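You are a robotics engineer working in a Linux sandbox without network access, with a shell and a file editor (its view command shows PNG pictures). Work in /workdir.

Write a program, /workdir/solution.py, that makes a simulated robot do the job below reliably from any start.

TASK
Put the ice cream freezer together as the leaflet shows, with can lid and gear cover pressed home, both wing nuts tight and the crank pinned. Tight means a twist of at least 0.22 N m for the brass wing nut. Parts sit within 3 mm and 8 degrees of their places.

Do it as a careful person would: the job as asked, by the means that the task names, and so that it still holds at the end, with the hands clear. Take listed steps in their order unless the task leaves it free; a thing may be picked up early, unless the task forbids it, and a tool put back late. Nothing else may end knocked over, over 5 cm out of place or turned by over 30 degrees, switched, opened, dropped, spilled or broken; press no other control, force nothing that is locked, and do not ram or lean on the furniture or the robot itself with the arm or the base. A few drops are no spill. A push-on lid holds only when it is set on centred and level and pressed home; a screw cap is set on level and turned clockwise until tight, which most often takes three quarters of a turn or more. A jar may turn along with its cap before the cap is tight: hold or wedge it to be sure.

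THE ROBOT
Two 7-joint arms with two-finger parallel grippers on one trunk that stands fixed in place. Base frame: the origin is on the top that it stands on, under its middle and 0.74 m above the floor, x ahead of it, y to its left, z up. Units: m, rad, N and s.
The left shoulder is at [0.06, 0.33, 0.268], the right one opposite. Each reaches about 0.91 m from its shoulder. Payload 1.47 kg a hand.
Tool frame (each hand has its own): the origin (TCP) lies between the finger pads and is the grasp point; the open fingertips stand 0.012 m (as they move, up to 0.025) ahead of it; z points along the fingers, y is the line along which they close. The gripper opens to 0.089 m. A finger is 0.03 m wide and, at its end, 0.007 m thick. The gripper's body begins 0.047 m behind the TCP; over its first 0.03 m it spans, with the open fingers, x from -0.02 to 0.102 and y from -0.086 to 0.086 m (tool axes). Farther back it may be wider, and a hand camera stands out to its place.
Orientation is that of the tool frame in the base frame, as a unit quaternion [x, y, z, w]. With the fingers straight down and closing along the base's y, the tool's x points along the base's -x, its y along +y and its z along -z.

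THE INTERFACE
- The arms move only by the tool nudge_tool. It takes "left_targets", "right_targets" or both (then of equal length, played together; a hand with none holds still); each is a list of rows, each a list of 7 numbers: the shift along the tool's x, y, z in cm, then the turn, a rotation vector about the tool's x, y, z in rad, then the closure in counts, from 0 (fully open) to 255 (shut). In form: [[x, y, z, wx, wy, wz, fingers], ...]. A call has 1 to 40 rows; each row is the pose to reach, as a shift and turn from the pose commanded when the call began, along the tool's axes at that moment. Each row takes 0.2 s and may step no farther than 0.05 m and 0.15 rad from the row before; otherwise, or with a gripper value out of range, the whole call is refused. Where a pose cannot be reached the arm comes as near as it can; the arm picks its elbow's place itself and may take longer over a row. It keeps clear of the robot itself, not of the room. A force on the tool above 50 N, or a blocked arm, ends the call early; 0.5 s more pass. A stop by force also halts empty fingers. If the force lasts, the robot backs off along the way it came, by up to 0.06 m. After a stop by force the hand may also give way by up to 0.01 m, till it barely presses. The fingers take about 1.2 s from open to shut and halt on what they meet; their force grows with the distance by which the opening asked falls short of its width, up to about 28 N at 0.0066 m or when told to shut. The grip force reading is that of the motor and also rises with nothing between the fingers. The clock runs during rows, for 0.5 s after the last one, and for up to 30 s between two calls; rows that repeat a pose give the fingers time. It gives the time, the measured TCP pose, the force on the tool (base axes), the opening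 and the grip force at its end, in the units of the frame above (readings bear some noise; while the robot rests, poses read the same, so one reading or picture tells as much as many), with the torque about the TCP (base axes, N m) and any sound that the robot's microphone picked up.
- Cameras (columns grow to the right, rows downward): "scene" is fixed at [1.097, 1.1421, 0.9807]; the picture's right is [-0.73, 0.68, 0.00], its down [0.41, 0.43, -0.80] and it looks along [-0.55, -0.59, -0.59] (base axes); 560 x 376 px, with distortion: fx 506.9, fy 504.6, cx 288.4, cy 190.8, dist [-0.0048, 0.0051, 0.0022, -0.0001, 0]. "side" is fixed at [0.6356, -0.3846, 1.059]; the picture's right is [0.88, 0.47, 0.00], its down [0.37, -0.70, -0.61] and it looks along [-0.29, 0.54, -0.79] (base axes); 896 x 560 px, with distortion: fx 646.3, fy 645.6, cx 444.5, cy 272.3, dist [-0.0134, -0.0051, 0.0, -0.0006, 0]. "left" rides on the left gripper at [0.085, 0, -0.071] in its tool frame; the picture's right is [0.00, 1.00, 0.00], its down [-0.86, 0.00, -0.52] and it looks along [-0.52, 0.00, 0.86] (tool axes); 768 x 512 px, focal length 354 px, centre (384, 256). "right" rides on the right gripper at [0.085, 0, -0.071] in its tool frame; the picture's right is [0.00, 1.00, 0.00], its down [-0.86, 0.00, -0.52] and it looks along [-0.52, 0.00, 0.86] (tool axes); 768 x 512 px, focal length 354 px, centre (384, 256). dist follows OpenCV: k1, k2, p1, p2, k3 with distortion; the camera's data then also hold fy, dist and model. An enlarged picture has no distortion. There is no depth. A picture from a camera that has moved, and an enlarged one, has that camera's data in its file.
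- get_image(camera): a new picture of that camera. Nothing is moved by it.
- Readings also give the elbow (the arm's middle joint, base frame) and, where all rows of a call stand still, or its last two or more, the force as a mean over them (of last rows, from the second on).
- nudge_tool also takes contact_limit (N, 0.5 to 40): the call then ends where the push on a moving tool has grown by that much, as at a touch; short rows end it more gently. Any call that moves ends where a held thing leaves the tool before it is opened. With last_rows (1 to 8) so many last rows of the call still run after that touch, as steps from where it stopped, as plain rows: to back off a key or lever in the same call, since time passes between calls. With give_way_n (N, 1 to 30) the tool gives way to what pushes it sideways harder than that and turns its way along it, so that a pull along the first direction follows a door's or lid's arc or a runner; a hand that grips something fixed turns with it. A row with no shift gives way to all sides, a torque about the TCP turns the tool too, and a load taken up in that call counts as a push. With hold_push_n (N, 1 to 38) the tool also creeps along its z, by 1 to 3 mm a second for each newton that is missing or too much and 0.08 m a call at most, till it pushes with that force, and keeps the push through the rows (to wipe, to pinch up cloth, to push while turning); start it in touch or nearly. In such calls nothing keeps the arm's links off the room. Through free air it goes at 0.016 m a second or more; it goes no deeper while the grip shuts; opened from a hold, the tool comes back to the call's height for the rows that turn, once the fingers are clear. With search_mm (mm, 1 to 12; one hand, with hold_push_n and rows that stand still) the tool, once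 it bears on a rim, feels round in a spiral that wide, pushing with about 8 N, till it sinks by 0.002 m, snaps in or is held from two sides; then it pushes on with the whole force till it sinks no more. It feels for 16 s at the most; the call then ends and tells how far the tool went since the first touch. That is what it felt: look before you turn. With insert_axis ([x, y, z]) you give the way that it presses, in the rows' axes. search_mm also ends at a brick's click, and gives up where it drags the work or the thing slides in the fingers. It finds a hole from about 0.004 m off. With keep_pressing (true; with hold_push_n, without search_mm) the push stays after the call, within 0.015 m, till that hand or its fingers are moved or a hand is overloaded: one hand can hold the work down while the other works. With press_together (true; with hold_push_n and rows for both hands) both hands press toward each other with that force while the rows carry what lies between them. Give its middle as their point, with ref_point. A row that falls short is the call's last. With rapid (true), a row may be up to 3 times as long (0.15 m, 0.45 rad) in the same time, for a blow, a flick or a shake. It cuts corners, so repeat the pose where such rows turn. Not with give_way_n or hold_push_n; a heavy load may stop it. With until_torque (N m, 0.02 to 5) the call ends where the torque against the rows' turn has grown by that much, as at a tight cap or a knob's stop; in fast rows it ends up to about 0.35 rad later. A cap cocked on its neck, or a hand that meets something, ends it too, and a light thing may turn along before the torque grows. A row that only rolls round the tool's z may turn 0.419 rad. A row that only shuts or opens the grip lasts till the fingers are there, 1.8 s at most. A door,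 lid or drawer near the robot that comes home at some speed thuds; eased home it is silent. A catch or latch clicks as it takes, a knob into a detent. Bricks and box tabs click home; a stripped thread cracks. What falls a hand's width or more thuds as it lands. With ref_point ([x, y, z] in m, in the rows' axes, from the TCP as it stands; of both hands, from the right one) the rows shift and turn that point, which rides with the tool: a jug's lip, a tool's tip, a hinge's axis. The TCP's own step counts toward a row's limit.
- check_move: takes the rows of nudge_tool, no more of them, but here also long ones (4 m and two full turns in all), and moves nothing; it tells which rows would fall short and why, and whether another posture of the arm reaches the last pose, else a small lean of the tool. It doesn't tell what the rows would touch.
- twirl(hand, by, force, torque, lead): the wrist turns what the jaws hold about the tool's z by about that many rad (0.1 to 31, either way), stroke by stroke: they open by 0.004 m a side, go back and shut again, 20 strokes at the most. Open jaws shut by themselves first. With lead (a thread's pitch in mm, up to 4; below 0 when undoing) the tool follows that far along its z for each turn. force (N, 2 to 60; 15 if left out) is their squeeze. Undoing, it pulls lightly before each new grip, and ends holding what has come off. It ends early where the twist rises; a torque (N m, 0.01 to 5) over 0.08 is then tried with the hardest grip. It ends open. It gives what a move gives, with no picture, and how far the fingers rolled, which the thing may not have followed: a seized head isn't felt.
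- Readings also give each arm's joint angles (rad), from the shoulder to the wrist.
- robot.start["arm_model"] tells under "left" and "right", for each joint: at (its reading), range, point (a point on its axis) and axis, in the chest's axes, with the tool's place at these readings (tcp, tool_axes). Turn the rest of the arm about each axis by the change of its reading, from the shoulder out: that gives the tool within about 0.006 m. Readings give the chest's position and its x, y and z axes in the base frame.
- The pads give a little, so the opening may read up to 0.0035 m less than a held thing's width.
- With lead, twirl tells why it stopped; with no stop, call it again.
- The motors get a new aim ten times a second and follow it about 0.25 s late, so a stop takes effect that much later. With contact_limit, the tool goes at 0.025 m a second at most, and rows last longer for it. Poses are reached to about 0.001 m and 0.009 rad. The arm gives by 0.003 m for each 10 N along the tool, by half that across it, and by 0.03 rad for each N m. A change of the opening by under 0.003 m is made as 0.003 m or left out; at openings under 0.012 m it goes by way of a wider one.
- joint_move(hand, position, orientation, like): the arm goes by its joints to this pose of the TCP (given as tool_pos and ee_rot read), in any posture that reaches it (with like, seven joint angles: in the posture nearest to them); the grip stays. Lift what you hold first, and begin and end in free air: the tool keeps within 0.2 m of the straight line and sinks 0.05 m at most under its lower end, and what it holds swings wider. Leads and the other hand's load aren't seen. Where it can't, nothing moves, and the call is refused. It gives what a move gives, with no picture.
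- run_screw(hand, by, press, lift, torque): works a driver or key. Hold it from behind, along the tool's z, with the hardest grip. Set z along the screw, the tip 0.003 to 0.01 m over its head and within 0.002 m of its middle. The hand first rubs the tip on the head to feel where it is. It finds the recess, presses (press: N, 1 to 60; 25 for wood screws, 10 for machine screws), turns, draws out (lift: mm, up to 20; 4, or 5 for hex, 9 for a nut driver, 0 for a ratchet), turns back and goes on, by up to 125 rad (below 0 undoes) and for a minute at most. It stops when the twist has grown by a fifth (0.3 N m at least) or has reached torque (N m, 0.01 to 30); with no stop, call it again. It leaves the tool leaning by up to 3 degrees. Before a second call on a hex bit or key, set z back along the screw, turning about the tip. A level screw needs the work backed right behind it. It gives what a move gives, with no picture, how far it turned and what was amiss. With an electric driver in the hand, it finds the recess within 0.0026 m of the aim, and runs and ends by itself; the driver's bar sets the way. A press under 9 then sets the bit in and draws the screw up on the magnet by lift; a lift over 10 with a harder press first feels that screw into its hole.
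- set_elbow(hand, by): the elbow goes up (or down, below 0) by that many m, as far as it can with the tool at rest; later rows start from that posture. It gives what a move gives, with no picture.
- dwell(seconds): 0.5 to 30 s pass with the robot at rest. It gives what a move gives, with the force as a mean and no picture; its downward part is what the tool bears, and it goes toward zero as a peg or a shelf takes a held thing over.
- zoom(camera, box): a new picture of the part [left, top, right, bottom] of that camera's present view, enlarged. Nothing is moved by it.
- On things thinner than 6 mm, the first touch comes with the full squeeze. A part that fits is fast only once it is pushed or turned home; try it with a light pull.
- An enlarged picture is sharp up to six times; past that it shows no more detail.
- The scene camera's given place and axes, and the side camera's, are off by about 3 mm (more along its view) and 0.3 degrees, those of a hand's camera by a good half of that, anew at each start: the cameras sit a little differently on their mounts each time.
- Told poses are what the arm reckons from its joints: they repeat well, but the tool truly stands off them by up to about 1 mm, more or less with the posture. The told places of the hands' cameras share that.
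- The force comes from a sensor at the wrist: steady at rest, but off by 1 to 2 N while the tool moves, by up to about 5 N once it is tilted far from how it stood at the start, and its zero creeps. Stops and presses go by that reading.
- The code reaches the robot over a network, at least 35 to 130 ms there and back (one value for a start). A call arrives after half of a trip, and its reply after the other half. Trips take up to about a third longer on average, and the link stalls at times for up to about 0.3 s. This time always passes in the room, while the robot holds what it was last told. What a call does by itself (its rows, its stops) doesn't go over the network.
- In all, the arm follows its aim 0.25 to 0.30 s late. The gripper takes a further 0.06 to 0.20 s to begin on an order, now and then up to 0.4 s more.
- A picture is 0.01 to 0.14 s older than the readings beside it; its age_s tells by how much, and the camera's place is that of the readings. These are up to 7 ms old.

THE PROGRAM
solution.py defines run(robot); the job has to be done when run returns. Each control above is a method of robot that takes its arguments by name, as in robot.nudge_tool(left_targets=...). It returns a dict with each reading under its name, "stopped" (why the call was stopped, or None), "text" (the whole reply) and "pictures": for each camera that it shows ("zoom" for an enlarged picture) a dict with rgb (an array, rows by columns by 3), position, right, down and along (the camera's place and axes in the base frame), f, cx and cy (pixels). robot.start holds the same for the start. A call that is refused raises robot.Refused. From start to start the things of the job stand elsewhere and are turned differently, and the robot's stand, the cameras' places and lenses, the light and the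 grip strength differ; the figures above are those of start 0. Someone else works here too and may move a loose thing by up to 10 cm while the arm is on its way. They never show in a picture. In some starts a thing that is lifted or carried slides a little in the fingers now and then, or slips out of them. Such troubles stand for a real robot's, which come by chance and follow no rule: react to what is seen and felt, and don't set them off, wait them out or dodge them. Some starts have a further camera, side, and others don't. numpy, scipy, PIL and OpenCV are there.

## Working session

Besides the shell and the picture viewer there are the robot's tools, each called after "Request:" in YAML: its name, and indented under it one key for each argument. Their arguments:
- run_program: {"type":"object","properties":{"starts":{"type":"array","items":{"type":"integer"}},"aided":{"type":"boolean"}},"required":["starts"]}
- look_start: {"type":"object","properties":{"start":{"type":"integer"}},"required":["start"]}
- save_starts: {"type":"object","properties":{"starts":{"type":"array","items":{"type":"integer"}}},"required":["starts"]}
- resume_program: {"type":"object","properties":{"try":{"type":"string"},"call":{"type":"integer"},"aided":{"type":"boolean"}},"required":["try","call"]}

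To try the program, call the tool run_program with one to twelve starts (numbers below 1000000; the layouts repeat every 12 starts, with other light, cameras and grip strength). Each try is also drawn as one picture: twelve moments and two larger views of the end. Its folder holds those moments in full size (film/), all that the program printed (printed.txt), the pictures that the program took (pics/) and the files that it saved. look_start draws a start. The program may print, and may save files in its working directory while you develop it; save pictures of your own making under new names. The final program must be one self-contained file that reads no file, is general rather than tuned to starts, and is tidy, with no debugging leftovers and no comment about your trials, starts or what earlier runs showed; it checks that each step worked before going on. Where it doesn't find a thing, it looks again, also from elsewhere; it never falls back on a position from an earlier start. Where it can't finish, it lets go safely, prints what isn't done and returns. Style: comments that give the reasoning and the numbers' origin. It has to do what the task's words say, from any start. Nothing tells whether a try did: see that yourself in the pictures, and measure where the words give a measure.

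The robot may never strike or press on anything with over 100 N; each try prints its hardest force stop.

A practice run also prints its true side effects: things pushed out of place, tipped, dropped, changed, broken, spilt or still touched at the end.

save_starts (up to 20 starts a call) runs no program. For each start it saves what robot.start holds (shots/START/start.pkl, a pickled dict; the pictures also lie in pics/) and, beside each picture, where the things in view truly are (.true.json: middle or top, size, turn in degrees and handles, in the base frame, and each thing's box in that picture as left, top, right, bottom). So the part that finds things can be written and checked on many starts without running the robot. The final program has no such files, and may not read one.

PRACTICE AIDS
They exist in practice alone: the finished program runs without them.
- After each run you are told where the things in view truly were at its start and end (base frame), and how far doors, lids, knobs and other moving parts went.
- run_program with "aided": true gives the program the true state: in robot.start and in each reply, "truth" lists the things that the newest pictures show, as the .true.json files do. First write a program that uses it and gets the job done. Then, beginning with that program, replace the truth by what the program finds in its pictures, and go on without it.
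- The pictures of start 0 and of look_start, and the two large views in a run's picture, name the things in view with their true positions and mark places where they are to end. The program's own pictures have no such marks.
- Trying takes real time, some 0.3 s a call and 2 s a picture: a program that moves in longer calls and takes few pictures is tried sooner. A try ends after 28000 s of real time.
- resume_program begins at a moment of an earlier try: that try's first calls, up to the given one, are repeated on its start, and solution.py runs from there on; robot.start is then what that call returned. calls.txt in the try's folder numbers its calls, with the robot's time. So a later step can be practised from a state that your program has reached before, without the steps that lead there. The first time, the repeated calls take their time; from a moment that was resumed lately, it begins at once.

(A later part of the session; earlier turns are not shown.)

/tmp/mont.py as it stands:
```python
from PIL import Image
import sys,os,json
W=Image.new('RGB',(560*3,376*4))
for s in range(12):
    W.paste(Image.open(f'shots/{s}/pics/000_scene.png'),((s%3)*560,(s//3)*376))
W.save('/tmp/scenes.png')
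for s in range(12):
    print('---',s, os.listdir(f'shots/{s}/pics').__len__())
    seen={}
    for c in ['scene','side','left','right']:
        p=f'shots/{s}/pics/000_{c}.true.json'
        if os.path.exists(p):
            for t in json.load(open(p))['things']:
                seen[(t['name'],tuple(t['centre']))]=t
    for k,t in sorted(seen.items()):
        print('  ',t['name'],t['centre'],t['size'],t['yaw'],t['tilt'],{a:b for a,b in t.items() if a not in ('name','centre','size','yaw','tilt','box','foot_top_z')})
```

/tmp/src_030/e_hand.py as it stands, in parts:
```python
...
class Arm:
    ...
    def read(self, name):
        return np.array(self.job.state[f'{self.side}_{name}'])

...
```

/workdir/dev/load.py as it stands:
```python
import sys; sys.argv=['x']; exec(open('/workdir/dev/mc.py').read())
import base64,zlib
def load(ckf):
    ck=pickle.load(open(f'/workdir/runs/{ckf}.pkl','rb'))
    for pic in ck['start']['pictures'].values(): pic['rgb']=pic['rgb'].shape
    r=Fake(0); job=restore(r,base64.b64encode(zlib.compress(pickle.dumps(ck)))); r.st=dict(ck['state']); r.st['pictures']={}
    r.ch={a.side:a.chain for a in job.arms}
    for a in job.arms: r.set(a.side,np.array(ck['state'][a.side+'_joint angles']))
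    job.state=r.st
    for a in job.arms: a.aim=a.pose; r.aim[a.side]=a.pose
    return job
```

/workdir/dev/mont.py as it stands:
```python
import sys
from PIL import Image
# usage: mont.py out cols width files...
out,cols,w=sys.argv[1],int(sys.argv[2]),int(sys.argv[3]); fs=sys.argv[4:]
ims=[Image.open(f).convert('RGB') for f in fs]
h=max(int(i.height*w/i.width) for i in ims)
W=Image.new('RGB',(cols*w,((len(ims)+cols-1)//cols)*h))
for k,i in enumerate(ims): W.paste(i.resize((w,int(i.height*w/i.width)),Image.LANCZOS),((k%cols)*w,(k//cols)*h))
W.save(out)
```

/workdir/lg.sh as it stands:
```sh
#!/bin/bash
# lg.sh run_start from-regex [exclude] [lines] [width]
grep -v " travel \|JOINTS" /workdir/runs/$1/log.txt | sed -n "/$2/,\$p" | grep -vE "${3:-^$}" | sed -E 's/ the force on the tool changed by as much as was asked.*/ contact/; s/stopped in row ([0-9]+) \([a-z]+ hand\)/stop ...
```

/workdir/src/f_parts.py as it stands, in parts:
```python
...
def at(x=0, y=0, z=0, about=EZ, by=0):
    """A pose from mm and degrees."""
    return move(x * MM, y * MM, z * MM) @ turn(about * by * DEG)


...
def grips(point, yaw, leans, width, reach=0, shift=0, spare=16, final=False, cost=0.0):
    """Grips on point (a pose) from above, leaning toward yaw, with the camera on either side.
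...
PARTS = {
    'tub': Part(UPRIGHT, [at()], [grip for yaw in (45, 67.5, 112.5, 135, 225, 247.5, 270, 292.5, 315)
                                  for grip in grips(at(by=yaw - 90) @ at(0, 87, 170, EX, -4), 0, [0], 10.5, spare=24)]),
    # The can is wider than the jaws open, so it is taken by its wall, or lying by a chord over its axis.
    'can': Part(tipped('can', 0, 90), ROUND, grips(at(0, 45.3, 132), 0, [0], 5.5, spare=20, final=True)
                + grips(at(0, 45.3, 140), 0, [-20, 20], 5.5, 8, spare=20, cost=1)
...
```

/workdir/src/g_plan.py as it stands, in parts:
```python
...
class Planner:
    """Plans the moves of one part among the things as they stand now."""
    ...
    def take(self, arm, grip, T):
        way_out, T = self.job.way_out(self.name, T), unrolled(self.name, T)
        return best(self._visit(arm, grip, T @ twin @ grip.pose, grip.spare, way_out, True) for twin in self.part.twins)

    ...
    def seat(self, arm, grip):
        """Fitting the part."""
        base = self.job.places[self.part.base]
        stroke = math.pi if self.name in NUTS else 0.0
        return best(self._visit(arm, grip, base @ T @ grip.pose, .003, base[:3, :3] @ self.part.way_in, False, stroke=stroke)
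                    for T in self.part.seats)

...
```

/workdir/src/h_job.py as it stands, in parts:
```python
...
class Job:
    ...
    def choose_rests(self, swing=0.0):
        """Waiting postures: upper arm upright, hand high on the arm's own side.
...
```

```bash
cd /workdir; ./lg.sh 036_start62 "INSTALL frame" "^$" 175 175
```

```text
#### INSTALL frame
PLAN frame cost 7.6 left grip 2 stop False 0.9s
166 t=283.7 jaws l [304.3 231.6 260.1] F [-0.2 -0.2 0.1] Mz 0. w=29.5 
 fit#47 locate frame n=1 q=[0.75] d= [0.87 -0.05 -0.06] r= [0.16 -0.33 0.28]
172 t=290.7 close_in l [265.8 476.5 74.4] F [0. -0.1 0.4] Mz 0.01 w=29.5 
 fit#48 locate frame n=1 q=[0.72] d= [0.04 0. -0.06] r= [0.06 0.05 -0.12]
175 t=294.4 close_in l [266. 464.3 41.1] F [-0.6 -0.3 0.4] Mz 0.02 w=29.5 cl6 
176 t=295.8 jaws l [265.9 464.3 41.1] F [-0.8 -0.3 0.5] Mz -0.01 w=22.1 
177 t=297.4 lift l [265.9 465. 81.6] F [-0.3 0. -3.9] Mz 0. w=22.1 
 fit#49 rate frame n=1 q=[0.36] d= [-0.25 -0.04 -0.91] r= [0.62 2.29 -0.3]
 fit#50 rate frame n=1 q=[0.65] d= [0.79 -0.02 1.18] r= [0.73 5.33 -0.22]
 fit#51 rate frame n=1 q=[0.14] d= [-0.43 0.01 -0.53] r= [0.36 -0.39 -0.03]
 fit#52 rate frame n=1 q=[0.44] d= [0.36 0.04 -2.68] r= [-0.83 22.31 -0.36]
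 fit#53 rate frame n=1 q=[0.45] d= [-0.11 0.07 -2.49] r= [-0.82 22.23 0.19]
 fit#54 rate frame n=1 q=[0.51] d= [0.01 0.09 -2.75] r= [-1.01 12.87 -0.24]
 fit#55 rate frame n=1 q=[0.16] d= [0.04 0.07 2.86] r= [0.48 3.46 -0.23]
 fit#56 rate frame n=1 q=[0.47] d= [-0.5 0.06 -2.26] r= [-0.88 3.92 0.11]
 fit#57 rate frame n=1 q=[0.17] d= [0.52 -0.12 6.72] r= [0.59 1.06 0.47]
 fit#58 rate frame n=1 q=[0.52] d= [-0.02 -0.08 -2.15] r= [-0.52 -4.84 0.61]
 fit#59 rate frame n=1 q=[0.16] d= [0.48 0.09 6.88] r= [0.6 9.98 0.08]
 fit#60 rate frame n=1 q=[0.41] d= [0.17 0.05 4.04] r= [-0.56 -5.83 0.27]
 fit#61 rate frame n=1 q=[0.11] d= [0.24 0.03 0.27] r= [0.44 10.75 -0.03]
 fit#62 rate frame n=1 q=[0.26] d= [0.48 0.18 8.35] r= [-0.85 -10.84 -0.67]
 fit#63 rate frame n=1 q=[0.13] d= [0.24 -0.04 1.65] r= [0.61 9.32 -0.48]
 fit#64 rate frame n=1 q=[0.23] d= [0.14 0.12 2.93] r= [-0.78 -10.32 -0.03]
 fit#65 rate frame n=1 q=[0.12] d= [0.08 0.01 -8.33] r= [-1.28 11.3 0.26]
 fit#66 rate frame n=1 q=[0.25] d= [0.18 0.29 3.31] r= [-1.54 -19.19 -0.65]
 fit#67 rate frame n=1 q=[0.1] d= [-0.07 0.04 -8.69] r= [1.11 9.64 -0.14]
 fit#68 rate frame n=1 q=[0.18] d= [0.37 0.07 8.19] r= [-0.92 -5.19 -0.57]
 fit#69 rate frame n=1 q=[0.17] d= [-0.19 0.08 -4.42] r= [-0.71 -2.35 0.53]
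 fit#70 rate frame n=1 q=[0.15] d= [0.17 0.16 3.53] r= [0.73 4.28 0.07]
 fit#71 rate frame n=1 q=[0.21] d= [-0.09 -0.07 -7.62] r= [-0.85 -0.43 0.15]
 fit#72 rate frame n=1 q=[0.14] d= [0.33 -0.01 2.15] r= [0.93 -0.77 -0.54]
 fit#73 rate frame n=1 q=[0.17] d= [-0.11 -0.11 -5.82] r= [-0.46 3.72 -0.26]
 fit#74 rate frame n=1 q=[0.51] d= [-0.01 0.05 -0.] r= [0.02 0. 0.04]
PRINT the frame has swung in the fingers; trying again
 fit#75 rate frame n=1 q=[0.25] d= [-0.18 0.07 -0.55] r= [-0.29 -0.49 -0.79]
 fit#76 rate frame n=1 q=[0.29] d= [0.02 0.15 -1.12] r= [0.57 5.84 -0.55]
 fit#77 rate frame n=1 q=[0.33] d= [-0.05 0.2 -7.57] r= [0.09 10.62 -0.74]
 fit#78 rate frame n=1 q=[0.39] d= [0.41 -0.03 -8.55] r= [-0.03 0.86 -1.31]
 fit#79 rate frame n=1 q=[0.31] d= [0.21 0.16 -4.9] r= [0.19 10.65 -0.64]
 fit#80 rate frame n=1 q=[0.44] d= [0.09 -0.15 -1.93] r= [0.27 0.56 0.2]
 fit#81 rate frame n=1 q=[0.34] d= [-0.05 -0.11 -4.69] r= [0.23 20.02 -0.46]
 fit#82 rate frame n=1 q=[0.32] d= [0.3 0.11 0.59] r= [0.09 -4.61 -0.25]
 fit#83 rate frame n=1 q=[0.26] d= [-0.27 -0.24 -8.05] r= [0.23 24.74 2.14]
 fit#84 rate frame n=1 q=[0.41] d= [0.14 -0.13 -1.97] r= [0.33 -17.73 0.18]
 fit#85 rate frame n=1 q=[0.11] d= [-0.11 0.12 6.11] r= [0.53 -8.41 -0.02]
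 fit#86 rate frame n=1 q=[0.28] d= [0.05 -0.27 0.66] r= [0.73 -21.55 1.5]
 fit#87 rate frame n=1 q=[0.11] d= [-0.25 0.04 -0.65] r= [0.21 -4.08 -0.23]
 fit#88 rate frame n=1 q=[0.2] d= [-0.02 -0.32 5.21] r= [0.34 -3.19 0.22]
 fit#89 rate frame n=1 q=[0.15] d= [0.01 0.16 -2.3] r= [0.66 0.73 -0.3]
 fit#90 rate frame n=1 q=[0.17] d= [0.32 -0.36 3.8] r= [-1.19 -6.74 1.22]
 fit#91 rate frame n=1 q=[0.07] d= [0.03 -0.01 -3.16] r= [0.52 6.8 -0.22]
 fit#92 rate frame n=1 q=[0.19] d= [0.18 -0.11 3.18] r= [-0.62 -4.87 0.13]
 fit#93 rate frame n=1 q=[0.22] d= [-0.1 0.08 7.03] r= [0.64 -2.97 0.08]
 fit#94 rate frame n=1 q=[0.17] d= [-0.41 0.15 -7.33] r= [2.26 3.2 -1.09]
 fit#95 rate frame n=1 q=[0.18] d= [-0.04 0.07 5.64] r= [1.17 -2.83 0.36]
 fit#96 rate frame n=1 q=[0.2] d= [-0.18 -0.04 -9.63] r= [0.8 -0.73 -0.34]
 fit#97 rate frame n=1 q=[0.28] d= [-0.06 -0.08 4.44] r= [-0.59 -1.89 -0.14]
 fit#98 rate frame n=1 q=[0.43] d= [0.18 0.05 -0.13] r= [0.23 0.09 0.21]
PRINT the frame has swung in the fingers; trying again
 fit#99 rate frame n=1 q=[0.37] d= [0.09 0.04 0.24] r= [-0.07 -0.2 -0.1]
 fit#100 rate frame n=1 q=[0.36] d= [0.21 -0.02 -0.69] r= [-0.1 -0.58 -0.1]
 fit#101 rate frame n=1 q=[0.42] d= [-0.18 0.12 0.19] r= [-0.05 -0.21 0.03]
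 fit#102 rate frame n=1 q=[0.4] d= [0.05 0.13 0.22] r= [-0.06 -9.34 -0.42]
 fit#103 rate frame n=1 q=[0.37] d= [0.56 0.05 -3.79] r= [-0.05 3.28 -1.06]
 fit#104 rate frame n=1 q=[0.36] d= [0.16 0.18 -0.8] r= [-0.09 -19.02 -2.17]
 fit#105 rate frame n=1 q=[0.41] d= [0.36 0.13 -6.44] r= [0.28 9.42 -1.01]
 fit#106 rate frame n=1 q=[0.21] d= [0.07 0.14 4.78] r= [-0.17 -18.69 -0.58]
 fit#107 rate frame n=1 q=[0.25] d= [-0. 0.07 -7.25] r= [0.27 17.57 -0.89]
 fit#108 rate frame n=1 q=[0.26] d= [-0.25 -0.1 7.26] r= [-0.43 -2.21 0.34]
 fit#109 rate frame n=1 q=[0.22] d= [-0.29 -0.18 7.88] r= [0.05 -12.25 1.07]
 fit#110 rate frame n=1 q=[0.2] d= [-0.28 0.01 15.46] r= [-0.36 -5.02 -0.29]
 fit#111 rate frame n=1 q=[0.21] d= [0.02 -0.07 6.05] r= [-0.41 -6.59 0.57]
 fit#112 rate frame n=1 q=[0.19] d= [0.12 0.14 15.62] r= [-0.14 -5.21 -0.47]
 fit#113 rate frame n=1 q=[0.18] d= [-0.04 -0.18 4.13] r= [-0.69 -1.34 0.07]
 fit#114 rate frame n=1 q=[0.21] d= [0.31 -0.13 15.12] r= [-0.43 -12.38 0.09]
 fit#115 rate frame n=1 q=[0.17] d= [0.1 -0.04 3.93] r= [-0.76 7.6 0.16]
 fit#116 rate frame n=1 q=[0.21] d= [0.2 -0.13 7.37] r= [-0.44 -0.77 -0.18]
 fit#117 rate frame n=1 q=[0.25] d= [-0.03 -0.04 4.75] r= [-0.26 2.69 0.16]
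 fit#118 rate frame n=1 q=[0.19] d= [0.22 0.03 7.09] r= [-0.46 -9.04 0.09]
 fit#119 rate frame n=1 q=[0.18] d= [-0.4 -0.07 8.76] r= [0.13 -5.3 0.4]
 fit#120 rate frame n=1 q=[0.2] d= [-0.21 0.11 -5.67] r= [-0.42 -1.43 -0.28]
 fit#121 rate frame n=1 q=[0.18] d= [0.04 -0.04 -3.13] r= [0.32 3.72 0.1]
 fit#122 rate frame n=1 q=[0.36] d= [0.06 0.04 -0.53] r= [0.24 -0.34 0.18]
201 t=336.9 sight l [300.9 250.7 298.4] F [-0.9 -0.1 -3.5] Mz 0.1 w=22.1 
206 t=340.1 sight l [381.1 211.2 298.5] F [-0.7 -0.1 -3.7] Mz 0.09 w=22.1 
210 t=343.6 sight l [301. 291.4 298.5] F [-0.8 -0.3 -3.9] Mz 0.1 w=22.1 
 fit#123 sight tub n=5 q=[0.5 0.19 0. 0.59 0.] d= [-0.89 1.67 -0.75] r= [0. 0.08 0.22]
 fit#124 line_up dasher n=5 q=[0. 0. 0.94 0. 0.] d= [0.13 0.05 -0.03] r= [-0.18 0.41 0.01]
211 t=345.3 insert l [301.8 295.5 283.5] F [-0.7 -0.1 -3.8] Mz 0.09 w=22.1 cl10 
 fit#125 rate frame n=1 q=[0.42] d= [0.08 0.08 0.02] r= [-0.01 0.03 0.12]
 fit#126 rate frame n=1 q=[0.42] d= [0.13 0.01 0.03] r= [0. 0.05 0.08]
 fit#127 rate frame n=1 q=[0.36] d= [0.04 0.07 -0.32] r= [0.09 -0.3 0.17]
 fit#128 rate frame n=1 q=[0.44] d= [0.03 0.1 -0.02] r= [0.03 -9.14 0.14]
 fit#129 rate frame n=1 q=[0.36] d= [0.65 0.13 -4.33] r= [0.22 3.7 -0.86]
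 fit#130 rate frame n=1 q=[0.41] d= [-0.06 -0. -0.04] r= [0.01 -18.3 -0.19]
 fit#131 rate frame n=1 q=[0.27] d= [0.03 0.15 -6.49] r= [0.33 9.91 -0.87]
 fit#132 rate frame n=1 q=[0.26] d= [-0.17 0.06 2.42] r= [-0.21 -1.23 -0.35]
 fit#133 rate frame n=1 q=[0.25] d= [0.32 0.08 -7.46] r= [0.42 17.74 -0.97]
 fit#134 rate frame n=1 q=[0.28] d= [-0.18 -0.2 6.17] r= [-0.32 -5.07 0.73]
 fit#135 rate frame n=1 q=[0.27] d= [0.07 -0.19 -12.43] r= [-0.16 19.69 1.53]
 fit#136 rate frame n=1 q=[0.23] d= [-0.09 0.01 15.4] r= [-0.34 -3.16 0.17]
 fit#137 rate frame n=1 q=[0.19] d= [-0.02 0.18 2.37] r= [0.61 -10.97 -0.49]
 fit#138 rate frame n=1 q=[0.19] d= [-0.01 0.14 16.02] r= [-0.59 -6.62 0.3]
 fit#139 rate frame n=1 q=[0.22] d= [0.13 0.01 3.88] r= [-0.25 -1.09 -0.84]
 fit#140 rate frame n=1 q=[0.16] d= [-0.18 0.01 -4.27] r= [-0.32 1.08 0.18]
 fit#141 rate frame n=1 q=[0.21] d= [-0.09 0.04 4.4] r= [0.66 -2.41 0.13]
 fit#142 rate frame n=1 q=[0.23] d= [0.27 -0.05 7.3] r= [-0.27 -0.04 -0.5]
 fit#143 rate frame n=1 q=[0.18] d= [-0.21 -0.11 5.55] r= [-0.77 5.48 0.18]
 fit#144 rate frame n=1 q=[0.29] d= [0.49 -0.03 6.06] r= [-0.29 -5.06 -0.63]
 fit#145 rate frame n=1 q=[0.23] d= [-0.25 0.1 9.21] r= [-0.28 -7.07 0.34]
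 fit#146 rate frame n=1 q=[0.22] d= [-0.01 0.05 -1.97] r= [-0.19 -0.18 -0.61]
 fit#147 rate frame n=1 q=[0.22] d= [0.14 0.18 8.43] r= [-0.67 -0.09 0.07]
 fit#148 rate frame n=1 q=[0.38] d= [-0.03 0.02 -0.48] r= [0.24 -0.23 0.12]
214 t=349.7 insert l [301.9 294.9 275.1] F [-0.8 -0.3 -3.7] Mz 0.11 w=22.1 
215 t=352.6 insert l [301.3 295.6 265.3] F [-0.6 -0.2 -2.6] Mz 0.07 w=22.1 cl5 stop12: contact
216 t=356.8 insert l [301.4 295.8 247.7] F [-0.9 1.3 -1.8] Mz 0.05 w=22.1 cl5 stop18: contact
217 t=358.1 insert l [301.7 296.6 248.] F [-0.6 0.9 -1.9] Mz 0.07 w=22.1 cl5 stop3: contact
 fit#149 rate frame n=1 q=[0.1] d= [-0.01 0.35 0.08] r= [1.04 0.78 -1.8]
 fit#150 rate frame n=1 q=[0.36] d= [-0.33 0.31 13.05] r= [0.19 -12.83 -1.19]
 fit#151 rate frame n=1 q=[0.39] d= [-0.37 0.23 13.31] r= [0.19 -12.6 -1.28]
 fit#152 rate frame n=1 q=[0.2] d= [0.05 0.01 -10.06] r= [-0.53 5.48 0.06]
 fit#153 rate frame n=1 q=[0.31] d= [0.01 0.11 5.64] r= [0.55 -12.83 -0.83]
 fit#154 rate frame n=1 q=[0.16] d= [0.13 0.08 -1.4] r= [-0.32 -1.94 -0.78]
 fit#155 rate frame n=1 q=[0.28] d= [-0.08 0.11 10.28] r= [0.35 3.08 -0.96]
 fit#156 rate frame n=1 q=[0.22] d= [-0.14 -0.1 -2.27] r= [-0.93 5.33 -0.04]
 fit#157 rate frame n=1 q=[0.57] d= [0.92 -0.03 1.3] r= [0.41 -0.01 -0.51]
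 fit#158 rate frame n=1 q=[0.5] d= [0.22 0.07 0.07] r= [0.13 -0.09 -0.23]
PRINT the frame has swung in the fingers; trying again
220 t=362.4 recover l [301.5 295. 293.1] F [-0.9 -0.5 -4.2] Mz 0.07 w=22.1 cl15 
 fit#159 rate frame n=1 q=[0.14] d= [0.1 -0.34 0.71] r= [-1.09 -0.04 1.59]
 fit#160 rate frame n=1 q=[0.4] d= [-0.3 0.06 -6.95] r= [0.19 14.12 -0.89]
 fit#161 rate frame n=1 q=[0.14] d= [0.26 0.11 13.49] r= [0.27 4.53 -0.3]
 fit#162 rate frame n=1 q=[0.4] d= [-0.03 0.15 -4.52] r= [0.12 7.86 -0.75]
 fit#163 rate frame n=1 q=[0.19] d= [-0.1 0.17 7.25] r= [-0.72 15.64 -0.91]
 fit#164 rate frame n=1 q=[0.41] d= [0.36 0.13 -0.87] r= [0.04 3.15 -1.02]
 fit#165 rate frame n=1 q=[0.15] d= [-0.02 0.07 13.83] r= [2.08 20.62 -0.12]
 fit#166 rate frame n=1 q=[0.38] d= [-0.04 -0.2 -0.98] r= [0.41 -6.27 0.02]
 fit#167 rate frame n=1 q=[0.2] d= [-0.13 -0.12 -3.82] r= [-0.05 15.08 0.]
 fit#168 rate frame n=1 q=[0.37] d= [0.13 0.06 -0.73] r= [0.2 -15.04 -0.46]
 fit#169 rate frame n=1 q=[0.12] d= [-0.14 0.09 -8.2] r= [0.79 10.52 -0.26]
 fit#170 rate frame n=1 q=[0.21] d= [0.07 -0.01 2.29] r= [0.57 -4.09 0.05]
 fit#171 rate frame n=1 q=[0.12] d= [-0.1 0.13 -4.62] r= [-0.7 8.6 -0.08]
 fit#172 rate frame n=1 q=[0.23] d= [0.04 0.05 8.] r= [0.27 -2.23 -0.47]
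 fit#173 rate frame n=1 q=[0.1] d= [0.19 0.01 0.09] r= [-0.11 -3.94 0.06]
 fit#174 rate frame n=1 q=[0.2] d= [0.09 -0.09 2.69] r= [-0.65 -0.65 0.99]
 fit#175 rate frame n=1 q=[0.08] d= [0.14 -0.06 -1.69] r= [0.1 0.41 -0.12]
 fit#176 rate frame n=1 q=[0.15] d= [-0.07 0.06 0.42] r= [0.1 8.51 -0.35]
 fit#177 rate frame n=1 q=[0.12] d= [0.25 -0.13 10.29] r= [-0.73 -5.7 0.05]
 fit#178 rate frame n=1 q=[0.17] d= [0.13 0.16 3.95] r= [0.99 4.02 -0.6]
 fit#179 rate frame n=1 q=[0.15] d= [-0.06 -0.08 12.01] r= [-0.56 -4.25 0.09]
 fit#180 rate frame n=1 q=[0.2] d= [0.33 0.11 6.58] r= [0.73 -2.74 -0.37]
 fit#181 rate frame n=1 q=[0.13] d= [-0.07 -0.04 9.78] r= [-0.35 -2.07 -0.07]
 fit#182 rate frame n=1 q=[0.39] d= [0.06 -0.13 1.21] r= [-0.01 1.39 -0.33]
PRINT the frame has swung in the fingers; trying again
 fit#183 rate frame n=1 q=[0.17] d= [0.05 -0.02 -0.42] r= [-0.13 0.31 0.69]
 fit#184 rate frame n=1 q=[0.32] d= [-0.12 0.03 -8.53] r= [2.59 4.42 0.47]
 fit#185 rate frame n=1 q=[0.35] d= [-0.37 -0.15 -8.84] r= [2.32 4.2 0.06]
 fit#186 rate frame n=1 q=[0.32] d= [-0.15 -0.36 -3.19] r= [2.51 2.52 1.16]
 fit#187 rate frame n=1 q=[0.36] d= [0.28 0.11 -7.11] r= [2.6 15.64 0.66]
 fit#188 rate frame n=1 q=[0.39] d= [0.16 0.08 -2.49] r= [3.14 -7.21 0.52]
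 fit#189 rate frame n=1 q=[0.32] d= [0.01 -0.11 -10.52] r= [2.84 19.68 0.16]
 fit#190 rate frame n=1 q=[0.25] d= [0.18 -0.25 -1.52] r= [-0.6 -6.91 0.9]
 fit#191 rate frame n=1 q=[0.21] d= [-0.29 -0.03 -7.07] r= [0.99 31.97 0.31]
 fit#192 rate frame n=1 q=[0.39] d= [0.21 0.05 1.18] r= [2.7 -19.39 -0.42]
 fit#193 rate frame n=1 q=[0.16] d= [-0.04 0. 11.74] r= [0.12 -1.22 0.15]
 fit#194 rate frame n=1 q=[0.33] d= [0.09 -0.07 1.96] r= [2.66 -27.74 -0.15]
 fit#195 rate frame n=1 q=[0.2] d= [-0.04 0.08 4.51] r= [0.83 -9.94 -0.09]
 fit#196 rate frame n=1 q=[0.2] d= [0.01 0.14 3.3] r= [-0.34 -4.95 -0.17]
 fit#197 rate frame n=1 q=[0.19] d= [0.26 0.06 4.05] r= [0.31 -1.93 0.4]
 fit#198 rate frame n=1 q=[0.15] d= [0.04 -0. 4.78] r= [-0.29 -1.23 -0.41]
 fit#199 rate frame n=1 q=[0.14] d= [0.08 0.03 1.71] r= [0.3 2.18 0.16]
 fit#200 rate frame n=1 q=[0.17] d= [-0.1 -0.14 -7.04] r= [0.9 2.58 -0.35]
 fit#201 rate frame n=1 q=[0.17] d= [-0.07 0.06 -0.77] r= [1.02 -3.12 -0.05]
```

```bash
cd /workdir; R=runs/036_start62; python3 dev/mont.py /tmp/m.png 3 560 $R/f048_frame.jpg $R/f050_frame.jpg $R/f074_frame.jpg $R/f098_frame.jpg $R/f122_frame.jpg $R/f158_frame.jpg; for d in runs/03[0-6]_*; do echo "$d $(sed -n '/INSTALL frame/,/RESULT frame/p' $d/log.txt | grep -E 'PLAN|PRINT|SHORT' | sed -E 's/PLAN frame cost ([0-9.]+) (l|r)[a-z]+ grip ([0-9]+).*/\2\3(\1)/; s/PRINT the frame //; s/; trying again//; s/SHORT frame ([-0-9.]+).*/S\1/; s/has swung in the fingers/swung/' | tr '\n' ' ' | cut -c1-200) | $(sed -n '/INSTALL frame/,/RESULT frame/p' $d/log.txt | grep 'rate frame' | head -4 | sed -E 's/.*q=\[([0-9.]+)\].*r= \[ *[-0-9.]+ +([-0-9.]+).*/\1:\2/' | tr '\n' ' ')"; done; sed -n 1,52p src/b_shapes.py
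```

```text
runs/030_start24  | 
runs/030_start25  | 
runs/030_start26 l0(3.2) S0.8977  | 
runs/030_start27 l0(4.3) S0.5047  | 
runs/030_start28  | 
runs/030_start29  | 
runs/030_start30  | 
runs/030_start31  | 
runs/030_start32  | 
runs/030_start33  | 
runs/030_start34  | 
runs/030_start35  | 
runs/031_start36 l1(6.0) S0.6025  | 
runs/031_start37 l0(4.6) is not where it was l0(3.7) S1.019  | 
runs/031_start40 l0(7.0) S0.8765  | 
runs/031_start41 l0(4.4) S1.009  | 
runs/031_start42  | 
runs/031_start43 l1(6.3) S0.5982  | 
runs/031_start44  | 
runs/031_start45  | 
runs/031_start46 l0(4.8) S0.6609  | 
runs/031_start47 l0(4.5) S0.9255  | 
runs/032_start46  | 
runs/033_start46  | 
runs/034_start48 l0(6.7) S0.7418  | 0.57:-0.13 0.55:-0.12 0.65:0.1 0.7:0.17 
runs/034_start49 l1(4.3) is not where it was l1(4.5) S0.5034  | 0.7:0.08 0.68:0.1 0.64:0.09 0.64:0.1 
runs/034_start50 l0(3.2) is not where it was l0(3.7) S0.9295  | 0.74:-0.33 0.72:-0.33 0.37:1.19 0.68:3.37 
runs/034_start51 l0(4.1) S0.8437  | 0.74:-0.13 0.75:-0.12 0.72:-0.04 0.74:0.12 
runs/034_start52 l0(7.2) S1.847  | 0.7:-0.17 0.67:0.17 0.68:0.21 0.67:0.27 
runs/034_start53 l0(4.5) S0.7127  | 0.73:-0.1 0.74:-0.37 0.67:-0.06 0.68:-0.02 
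runs/034_start54 l1(1.8) S0.7102  | 0.7:-0.34 0.67:-0.41 0.71:0.07 0.69:0.09 
runs/034_start55 l1(6.4) S0.7814  | 0.64:-0.14 0.65:-0.13 0.65:0.2 0.65:0.23 
runs/034_start56 l3(6.5) S0.8194  | 0.29:-0.71 0.59:-5.42 0.63:-0.37 0.62:-0.61 
runs/034_start57 l0(0.9) S1.091  | 0.47:-0.01 0.58:-0.58 0.61:-0.05 0.61:-0.04 
runs/035_start54  | 
runs/036_start58 l2(9.3) S1.316  | 0.12:0.58 0.61:8.02 0.63:0.35 0.64:0.32 
runs/036_start59 l2(9.4) S0.7121  | 0.5:-0.12 0.53:-0.09 0.39:2.28 0.58:5.93 
runs/036_start60 l0(12.0) S0.5421  | 0.67:-0.46 0.66:-0.47 0.75:0.22 0.75:0.23 
runs/036_start61 l2(9.1) S0.9632  | 0.15:1.18 0.67:6.64 0.59:0.43 0.66:0.4 
runs/036_start62 l2(7.6) swung swung swung swung swung swung swung swung S14.54 does not go home swung swung swung S13.28 does not go home swung swung swung swung S7.641 does not go home S13.28 does not go home swung  | 0.36:2.29 0.65:5.33 0.14:-0.39 0.44:22.31 
runs/036_start63 l2(8.3) S0.9266  | 0.13:0.59 0.61:8.13 0.61:0.29 0.6:0.27 
runs/036_start64 l6(12.1) S0.1536  | 0.5:-0.07 0.49:-0.61 0.48:0.15 0.44:0.07 
runs/036_start65 l1(10.5) S0.8998  | 0.66:-0.11 0.59:-0.18 0.63:0.03 0.65:0.13 
runs/036_start66 l0(1.1) is not where it was l0(1.6) S0.8899  | 0.66:-0.1 0.65:-0.06 0.62:-0. 0.67:-0.07 
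runs/036_start69 l0(1.4) S1.39  | 0.64:-0. 0.64:0. 0.67:0.05 0.69:0.05 


# ---------------------------------------------------------------------------
# The parts. All sizes are in mm and were measured in close-up pictures.
# ---------------------------------------------------------------------------

def ring(inner, outer, z0, z1, sides=40):
    return lathe([(inner, z0), (outer, z0), (outer, z1), (inner, z1)], sides)


def along_y(faces, z=0):
    return put(faces, z=z, about=EX, by=-90)


def around(count, *pieces):
    """The pieces repeated evenly round z."""
    return [(colour, put(faces, by=360 * k / count)) for k in range(count) for colour, faces in pieces]


ROOT2 = math.sqrt(2)                # a lathe with four sides makes a square from its half diagonal
WING = put(prism([(8, 2.3), (17.9, 7.2), (23.9, 17.1), (21, 24), (14.2, 23), (8, 10.5)], -1.9, 1.9), about=EX, by=90)

# Upright parts have their origin in the middle of their foot. Tub and frame have x along
# the studs and y toward the crank; the crank has its origin in the middle of its hub.
PAD = box(-13.8, 13.8, 80.2, 95.6, 190, 200)
SHAPES = {
    'tub': Shape(('wood', lathe([(0, 0), (82.2, 0), (95, 190), (84.3, 190), (73.6, 13), (0, 13)], 16)), ('steel', PAD),
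                 *around(2, ('steel', box(86.1, 117.8, -13.7, 13.7, 191, 200)),
                         ('steel', put(lathe([(0, 200), (3.85, 200), (3.85, 217.3), (3.05, 219.4), (0, 219.4)], 20), 106))),
                 spacing=4 * MM),
    'can': Shape(('steel', lathe([(0, 0), (48.1, 0), (48.1, 155), (44.7, 155), (44.7, 3), (0, 3)], 48)), spacing=4 * MM),
    'dasher': Shape(('steel', lathe([(0, 0), (2.8, 0), (4.3, 2.4), (4.3, 203.6), (2.8, 206), (0, 206)], 16)),
                    *around(4, ('wood', box(33.4, 43, -1.7, 1.7, 15.3, 131.4)),
                            *(('steel', box(3, 34, -1.2, 1.2, z - 5.3, z + 5.3)) for z in (24.6, 72.8, 121.1)))),
    'lid': Shape(('steel', lathe([(5, 0), (52.2, 0), (52.2, 12), (14, 12), (14, 28), (5, 28)], 48))),
    'frame': Shape(('green', lathe([(5, 0), (30.1, 0), (30.1, 32), (27, 32), (27, 9.7), (5, 9.7)])),
                   ('green', along_y(rod(10.9, 28, 100), 20.3)), ('green', box(-12, 12, 27.5, 100, 0, 9.7)),
                   ('steel', along_y(lathe([(0, 100), (6 * ROOT2, 100), (6 * ROOT2, 132.4), (4 * ROOT2, 136.2), (0, 136.2)], 4), 20.3)),
                   ('dark', put(rod(3.15, 14.25, 26.35, 16), y=126.6)),
                   *around(2, ('green', box(27.5, 119, -12.9, 12.9, 0, 9.7)), ('dark', put(rod(4.6, -.05, 9.75, 20), 106)))),
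    'nut': Shape(('brass', ring(4.9, 9.05, 0, 11.1, 24)), *around(2, ('brass', WING)), spacing=2 * MM),
    'gear': Shape(('brass', lathe([(4.8, 0), (22.6, 0), (22.6, 6), (10, 6), (10, 26), (4.8, 26)], 32))),
    'cover': Shape(('green', lathe([(0, 0), (26, 0), (26, 6), (30.1, 6), (30.1, 13.8), (8.3, 17.6), (8.3, 33.2),
                                    (6.6, 35), (0, 35)]))),
    'crank': Shape(('green', along_y(ring(6.3 * ROOT2, 11.75 * ROOT2, -8.85, 8.85, 4))),
                   ('green', box(-6.3, 6.3, -.85, 5.75, -87.9, -11.4)),
                   ('red', along_y(lathe([(0, 6), (6.8, 6), (9.85, 14.6), (11.7, 51), (9.7, 68.2), (0, 68.2)], 24), -80.2))),
    'pin': Shape(('steel', rod(2.5, 0, 22.7, 16)), ('red', rod(6.1, 22.7, 39.7)), spacing=2 * MM),
    'block': Shape(('wood', box(-22, 22, -22, 22, 0, 28))),
    'leaflet': Shape(('steel', put(prism([(0, 0), (-140, 265), (-193, 0)], -210, 210), about=EX, by=90)), spacing=8 * MM),
}
SHAPES['nut 1'] = SHAPES['nut 2'] = SHAPES['nut']
```

View /tmp/m.png

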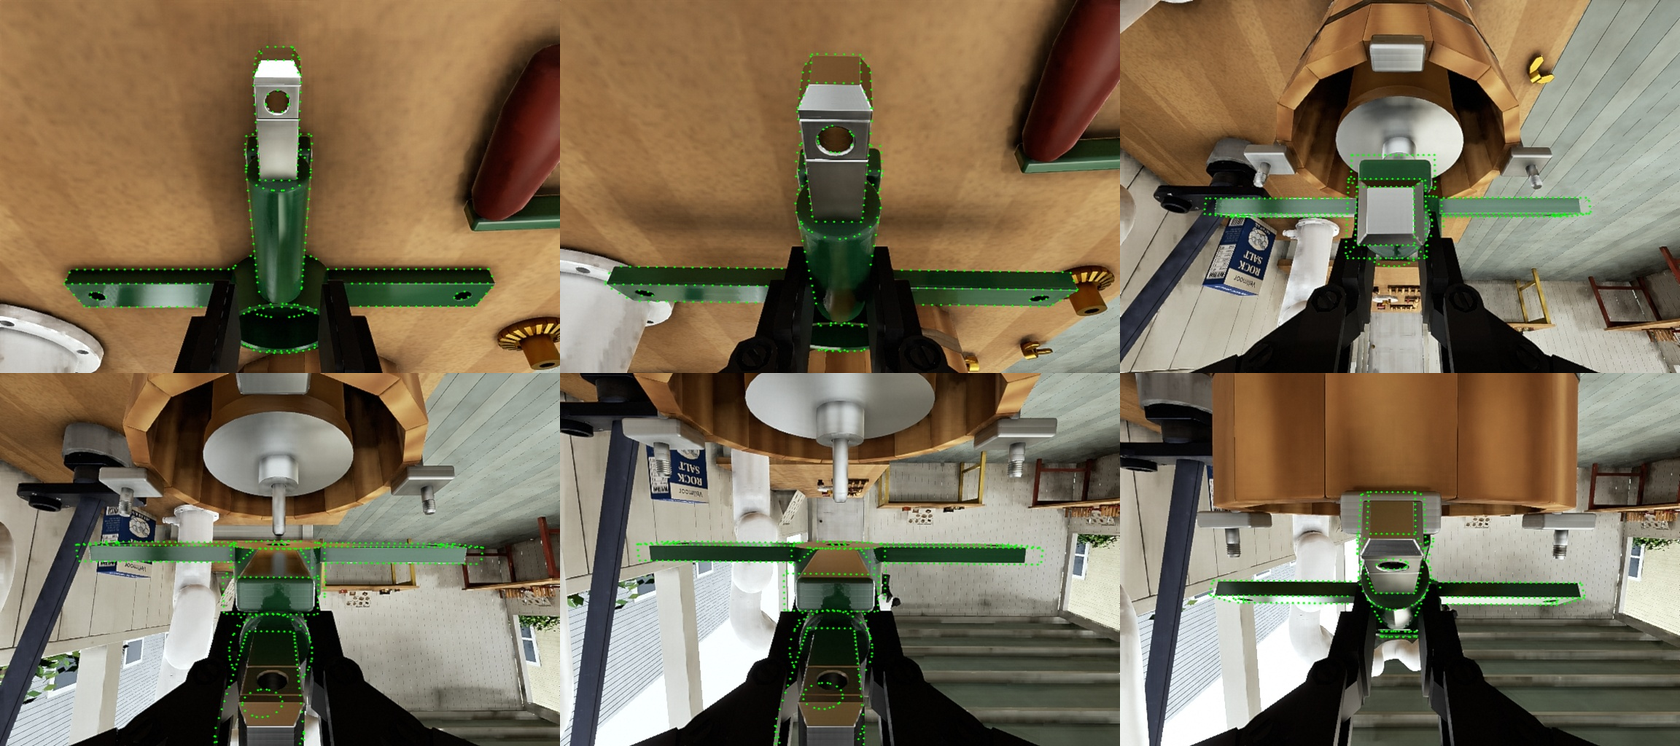

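```bash
cd /workdir; grep -h "PRINT" runs/03[1-6]*/log.txt | sed -E 's/; trying again//' | sort | uniq -c | sort -rn; cat > /tmp/t1.py <<'EOF'
exec(open('/workdir/dev/load.py').read())
import glob
for run in ('034_start56','036_start58','036_start59','036_start60','036_start61','036_start62','036_start63','036_start64','036_start65'):
    f=sorted(glob.glob(f'/workdir/runs/{run}/ck_*_frame.pkl'))[0]
    job=load(run+'/'+os.path.basename(f)[:-4])
    job.choose_rests()
    pl=Planner(job,'frame'); T=job.places['frame']
    gs=PARTS['frame'].grips[:2]+grips(at(0,46,15),90,[12],21.6,spare=8,final=True)+PARTS['frame'].grips[2:]
    row=[]
    for k,g in enumerate(gs):
        for arm in job.arms:
            a,b=pl.take(arm,g,T),pl.seat(arm,g)
            if a or b: row.append('%s%d:%s+%s'%(arm.side[0],k,'%.1f'%(a.cost-g.cost) if a else '-','%.1f'%(b.cost-g.cost) if b else '-'))
    say(run,' '.join(row))
EOF
timeout 500 python3 /tmp/t1.py
```

```text
     46 PRINT no hand can take the nut 2 to its place
     22 PRINT the freezer is put together
     20 PRINT the left arm finds no free way
     19 PRINT the frame has swung in the fingers
     18 PRINT no hand can take the nut 1 to its place
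     17 PRINT the nut 1 is not where it was
     15 PRINT the dasher does not go home
     14 PRINT the dasher cannot be set down as it is held
     10 PRINT the nut 2 is not where it was
      9 PRINT the nut 1 lies otherwise than was thought
      8 PRINT the crank is not where it was
      7 PRINT the fingers miss the nut 1
      6 PRINT the pin is not where it was
      6 PRINT the dasher is not where it was
      4 PRINT the left arm was stopped on its way: stopped (left hand): the arm was blocked (upper arm on something outside); the commanded pose is now the measured one
      4 PRINT the frame is not where it was
      4 PRINT the frame does not go home
      4 PRINT the dasher is not to be seen
      4 PRINT the can is not where it was
      3 PRINT the robot refuses a call: it found no way there; nothing moved
      3 PRINT the nut 2 lies otherwise than was thought
      3 PRINT the nut 1 is not to be seen
      3 PRINT the dasher cannot be fitted; not fitted: dasher, lid, frame, nut 1, nut 2, gear, cover, crank, pin
      2 PRINT the pin lies otherwise than was thought
      2 PRINT the pin does not go home
      2 PRINT the nut 2 cannot be fitted; not fitted: nut 2, gear, cover, crank, pin
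      2 PRINT the nut 1 cannot be fitted; not fitted: nut 1, nut 2, gear, cover, crank, pin
      2 PRINT the lid is not where it was
      2 PRINT the fingers miss the nut 2
      1 PRINT the right arm was stopped on its way: stopped (right hand): the held thing left the tool; the commanded pose is now the measured one
      1 PRINT the right arm was stopped on its way
      1 PRINT the gear is not where it was
      1 PRINT the dasher cannot be made out in the hand
      1 PRINT the crank does not go home
      1 PRINT the crank cannot be fitted; not fitted: crank, pin
      1 PRINT no hand can take the nut 2 to its place as it lies
      1 PRINT END the nut 2 cannot be fitted
034_start56 l0:-+1.6 r0:-+0.9 l1:-+0.3 r1:-+2.4 l2:8.0+2.1 l3:7.7+0.9 l4:5.2+2.2 l5:5.0+1.3 l6:-+2.3 r6:-+1.0 l7:-+1.8 r7:-+1.1 l8:9.7+0.9 r8:-+1.0 l9:9.5+0.7 r9:-+1.2
036_start58 l0:9.0+0.8 r0:-+1.0 l1:8.9+0.6 r1:-+2.1 l2:5.9+1.6 l3:6.4+1.7 l4:3.8+1.5 l5:4.4+1.6 l6:-+1.9 r6:-+1.0 l7:-+2.5 r7:-+1.1 l8:5.9+0.3 r8:-+1.0 l9:6.6+1.4 r9:-+1.2
036_start59 l0:8.3+1.5 r0:-+1.0 l1:8.8+1.5 r1:-+1.6 l2:5.3+2.1 l3:6.2+2.6 l4:3.2+2.2 l5:4.1+2.8 l6:-+1.9 r6:-+1.0 l7:-+3.0 r7:-+1.2 l8:6.1+0.1 r8:-+1.0 l9:7.0+1.4 r9:-+1.3
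036_start60 l0:8.9+3.1 r0:-+0.7 l1:10.5+2.3 r1:-+1.5 l2:5.9+- l3:6.4+- l4:3.7+- l5:4.2+- l6:-+3.3 r6:-+0.5 l7:-+3.5 r7:-+0.9 l8:6.3+1.1 r8:-+0.5 l9:7.0+1.7 r9:-+1.0
036_start61 l0:8.7+1.9 l1:9.0+1.6 l2:4.9+2.5 l3:5.6+2.6 l4:2.4+2.6 l5:3.3+2.8 l6:-+2.8 r6:-+1.0 l7:-+3.2 r7:-+1.4 l8:9.1+0.3 l9:10.5+1.2
036_start62 l0:7.9+0.5 r0:-+1.1 l1:8.7+1.0 r1:-+2.1 l2:5.0+0.5 l3:6.1+1.2 l4:3.0+0.6 l5:4.0+1.4 l6:-+1.6 r6:-+1.0 l7:-+2.8 r7:-+1.2 l8:6.0+0.3 r8:-+1.0 l9:6.6+1.9 r9:-+1.3
036_start63 l0:8.8+0.6 r0:-+1.7 l1:9.4+0.8 r1:-+3.2 l2:5.7+0.7 l3:6.5+1.0 l4:3.6+0.7 l5:4.4+1.2 l6:-+1.7 r6:-+1.0 l7:-+2.8 r7:-+1.2 l8:-+0.1 r8:-+1.0 l9:-+1.9 r9:-+1.2
036_start64 l0:10.6+2.0 r0:-+1.0 l1:11.3+1.9 r1:-+1.5 l2:7.9+3.6 l3:8.8+3.1 l4:5.7+4.7 l5:6.6+5.3 l6:-+2.0 r6:-+1.0 l7:-+3.1 r7:-+1.2 l8:5.9+0.2 r8:-+1.0 l9:6.7+1.4 r9:-+1.3
036_start65 l0:8.6+2.1 r0:-+1.0 l1:8.9+1.6 r1:-+1.5 l2:5.4+3.6 l3:6.1+2.8 l4:3.3+3.7 l5:4.0+4.1 l6:-+2.2 r6:-+1.0 l7:-+2.9 r7:-+1.2 l8:6.0+0.2 r8:-+1.0 l9:6.9+1.2 r9:-+1.3
```

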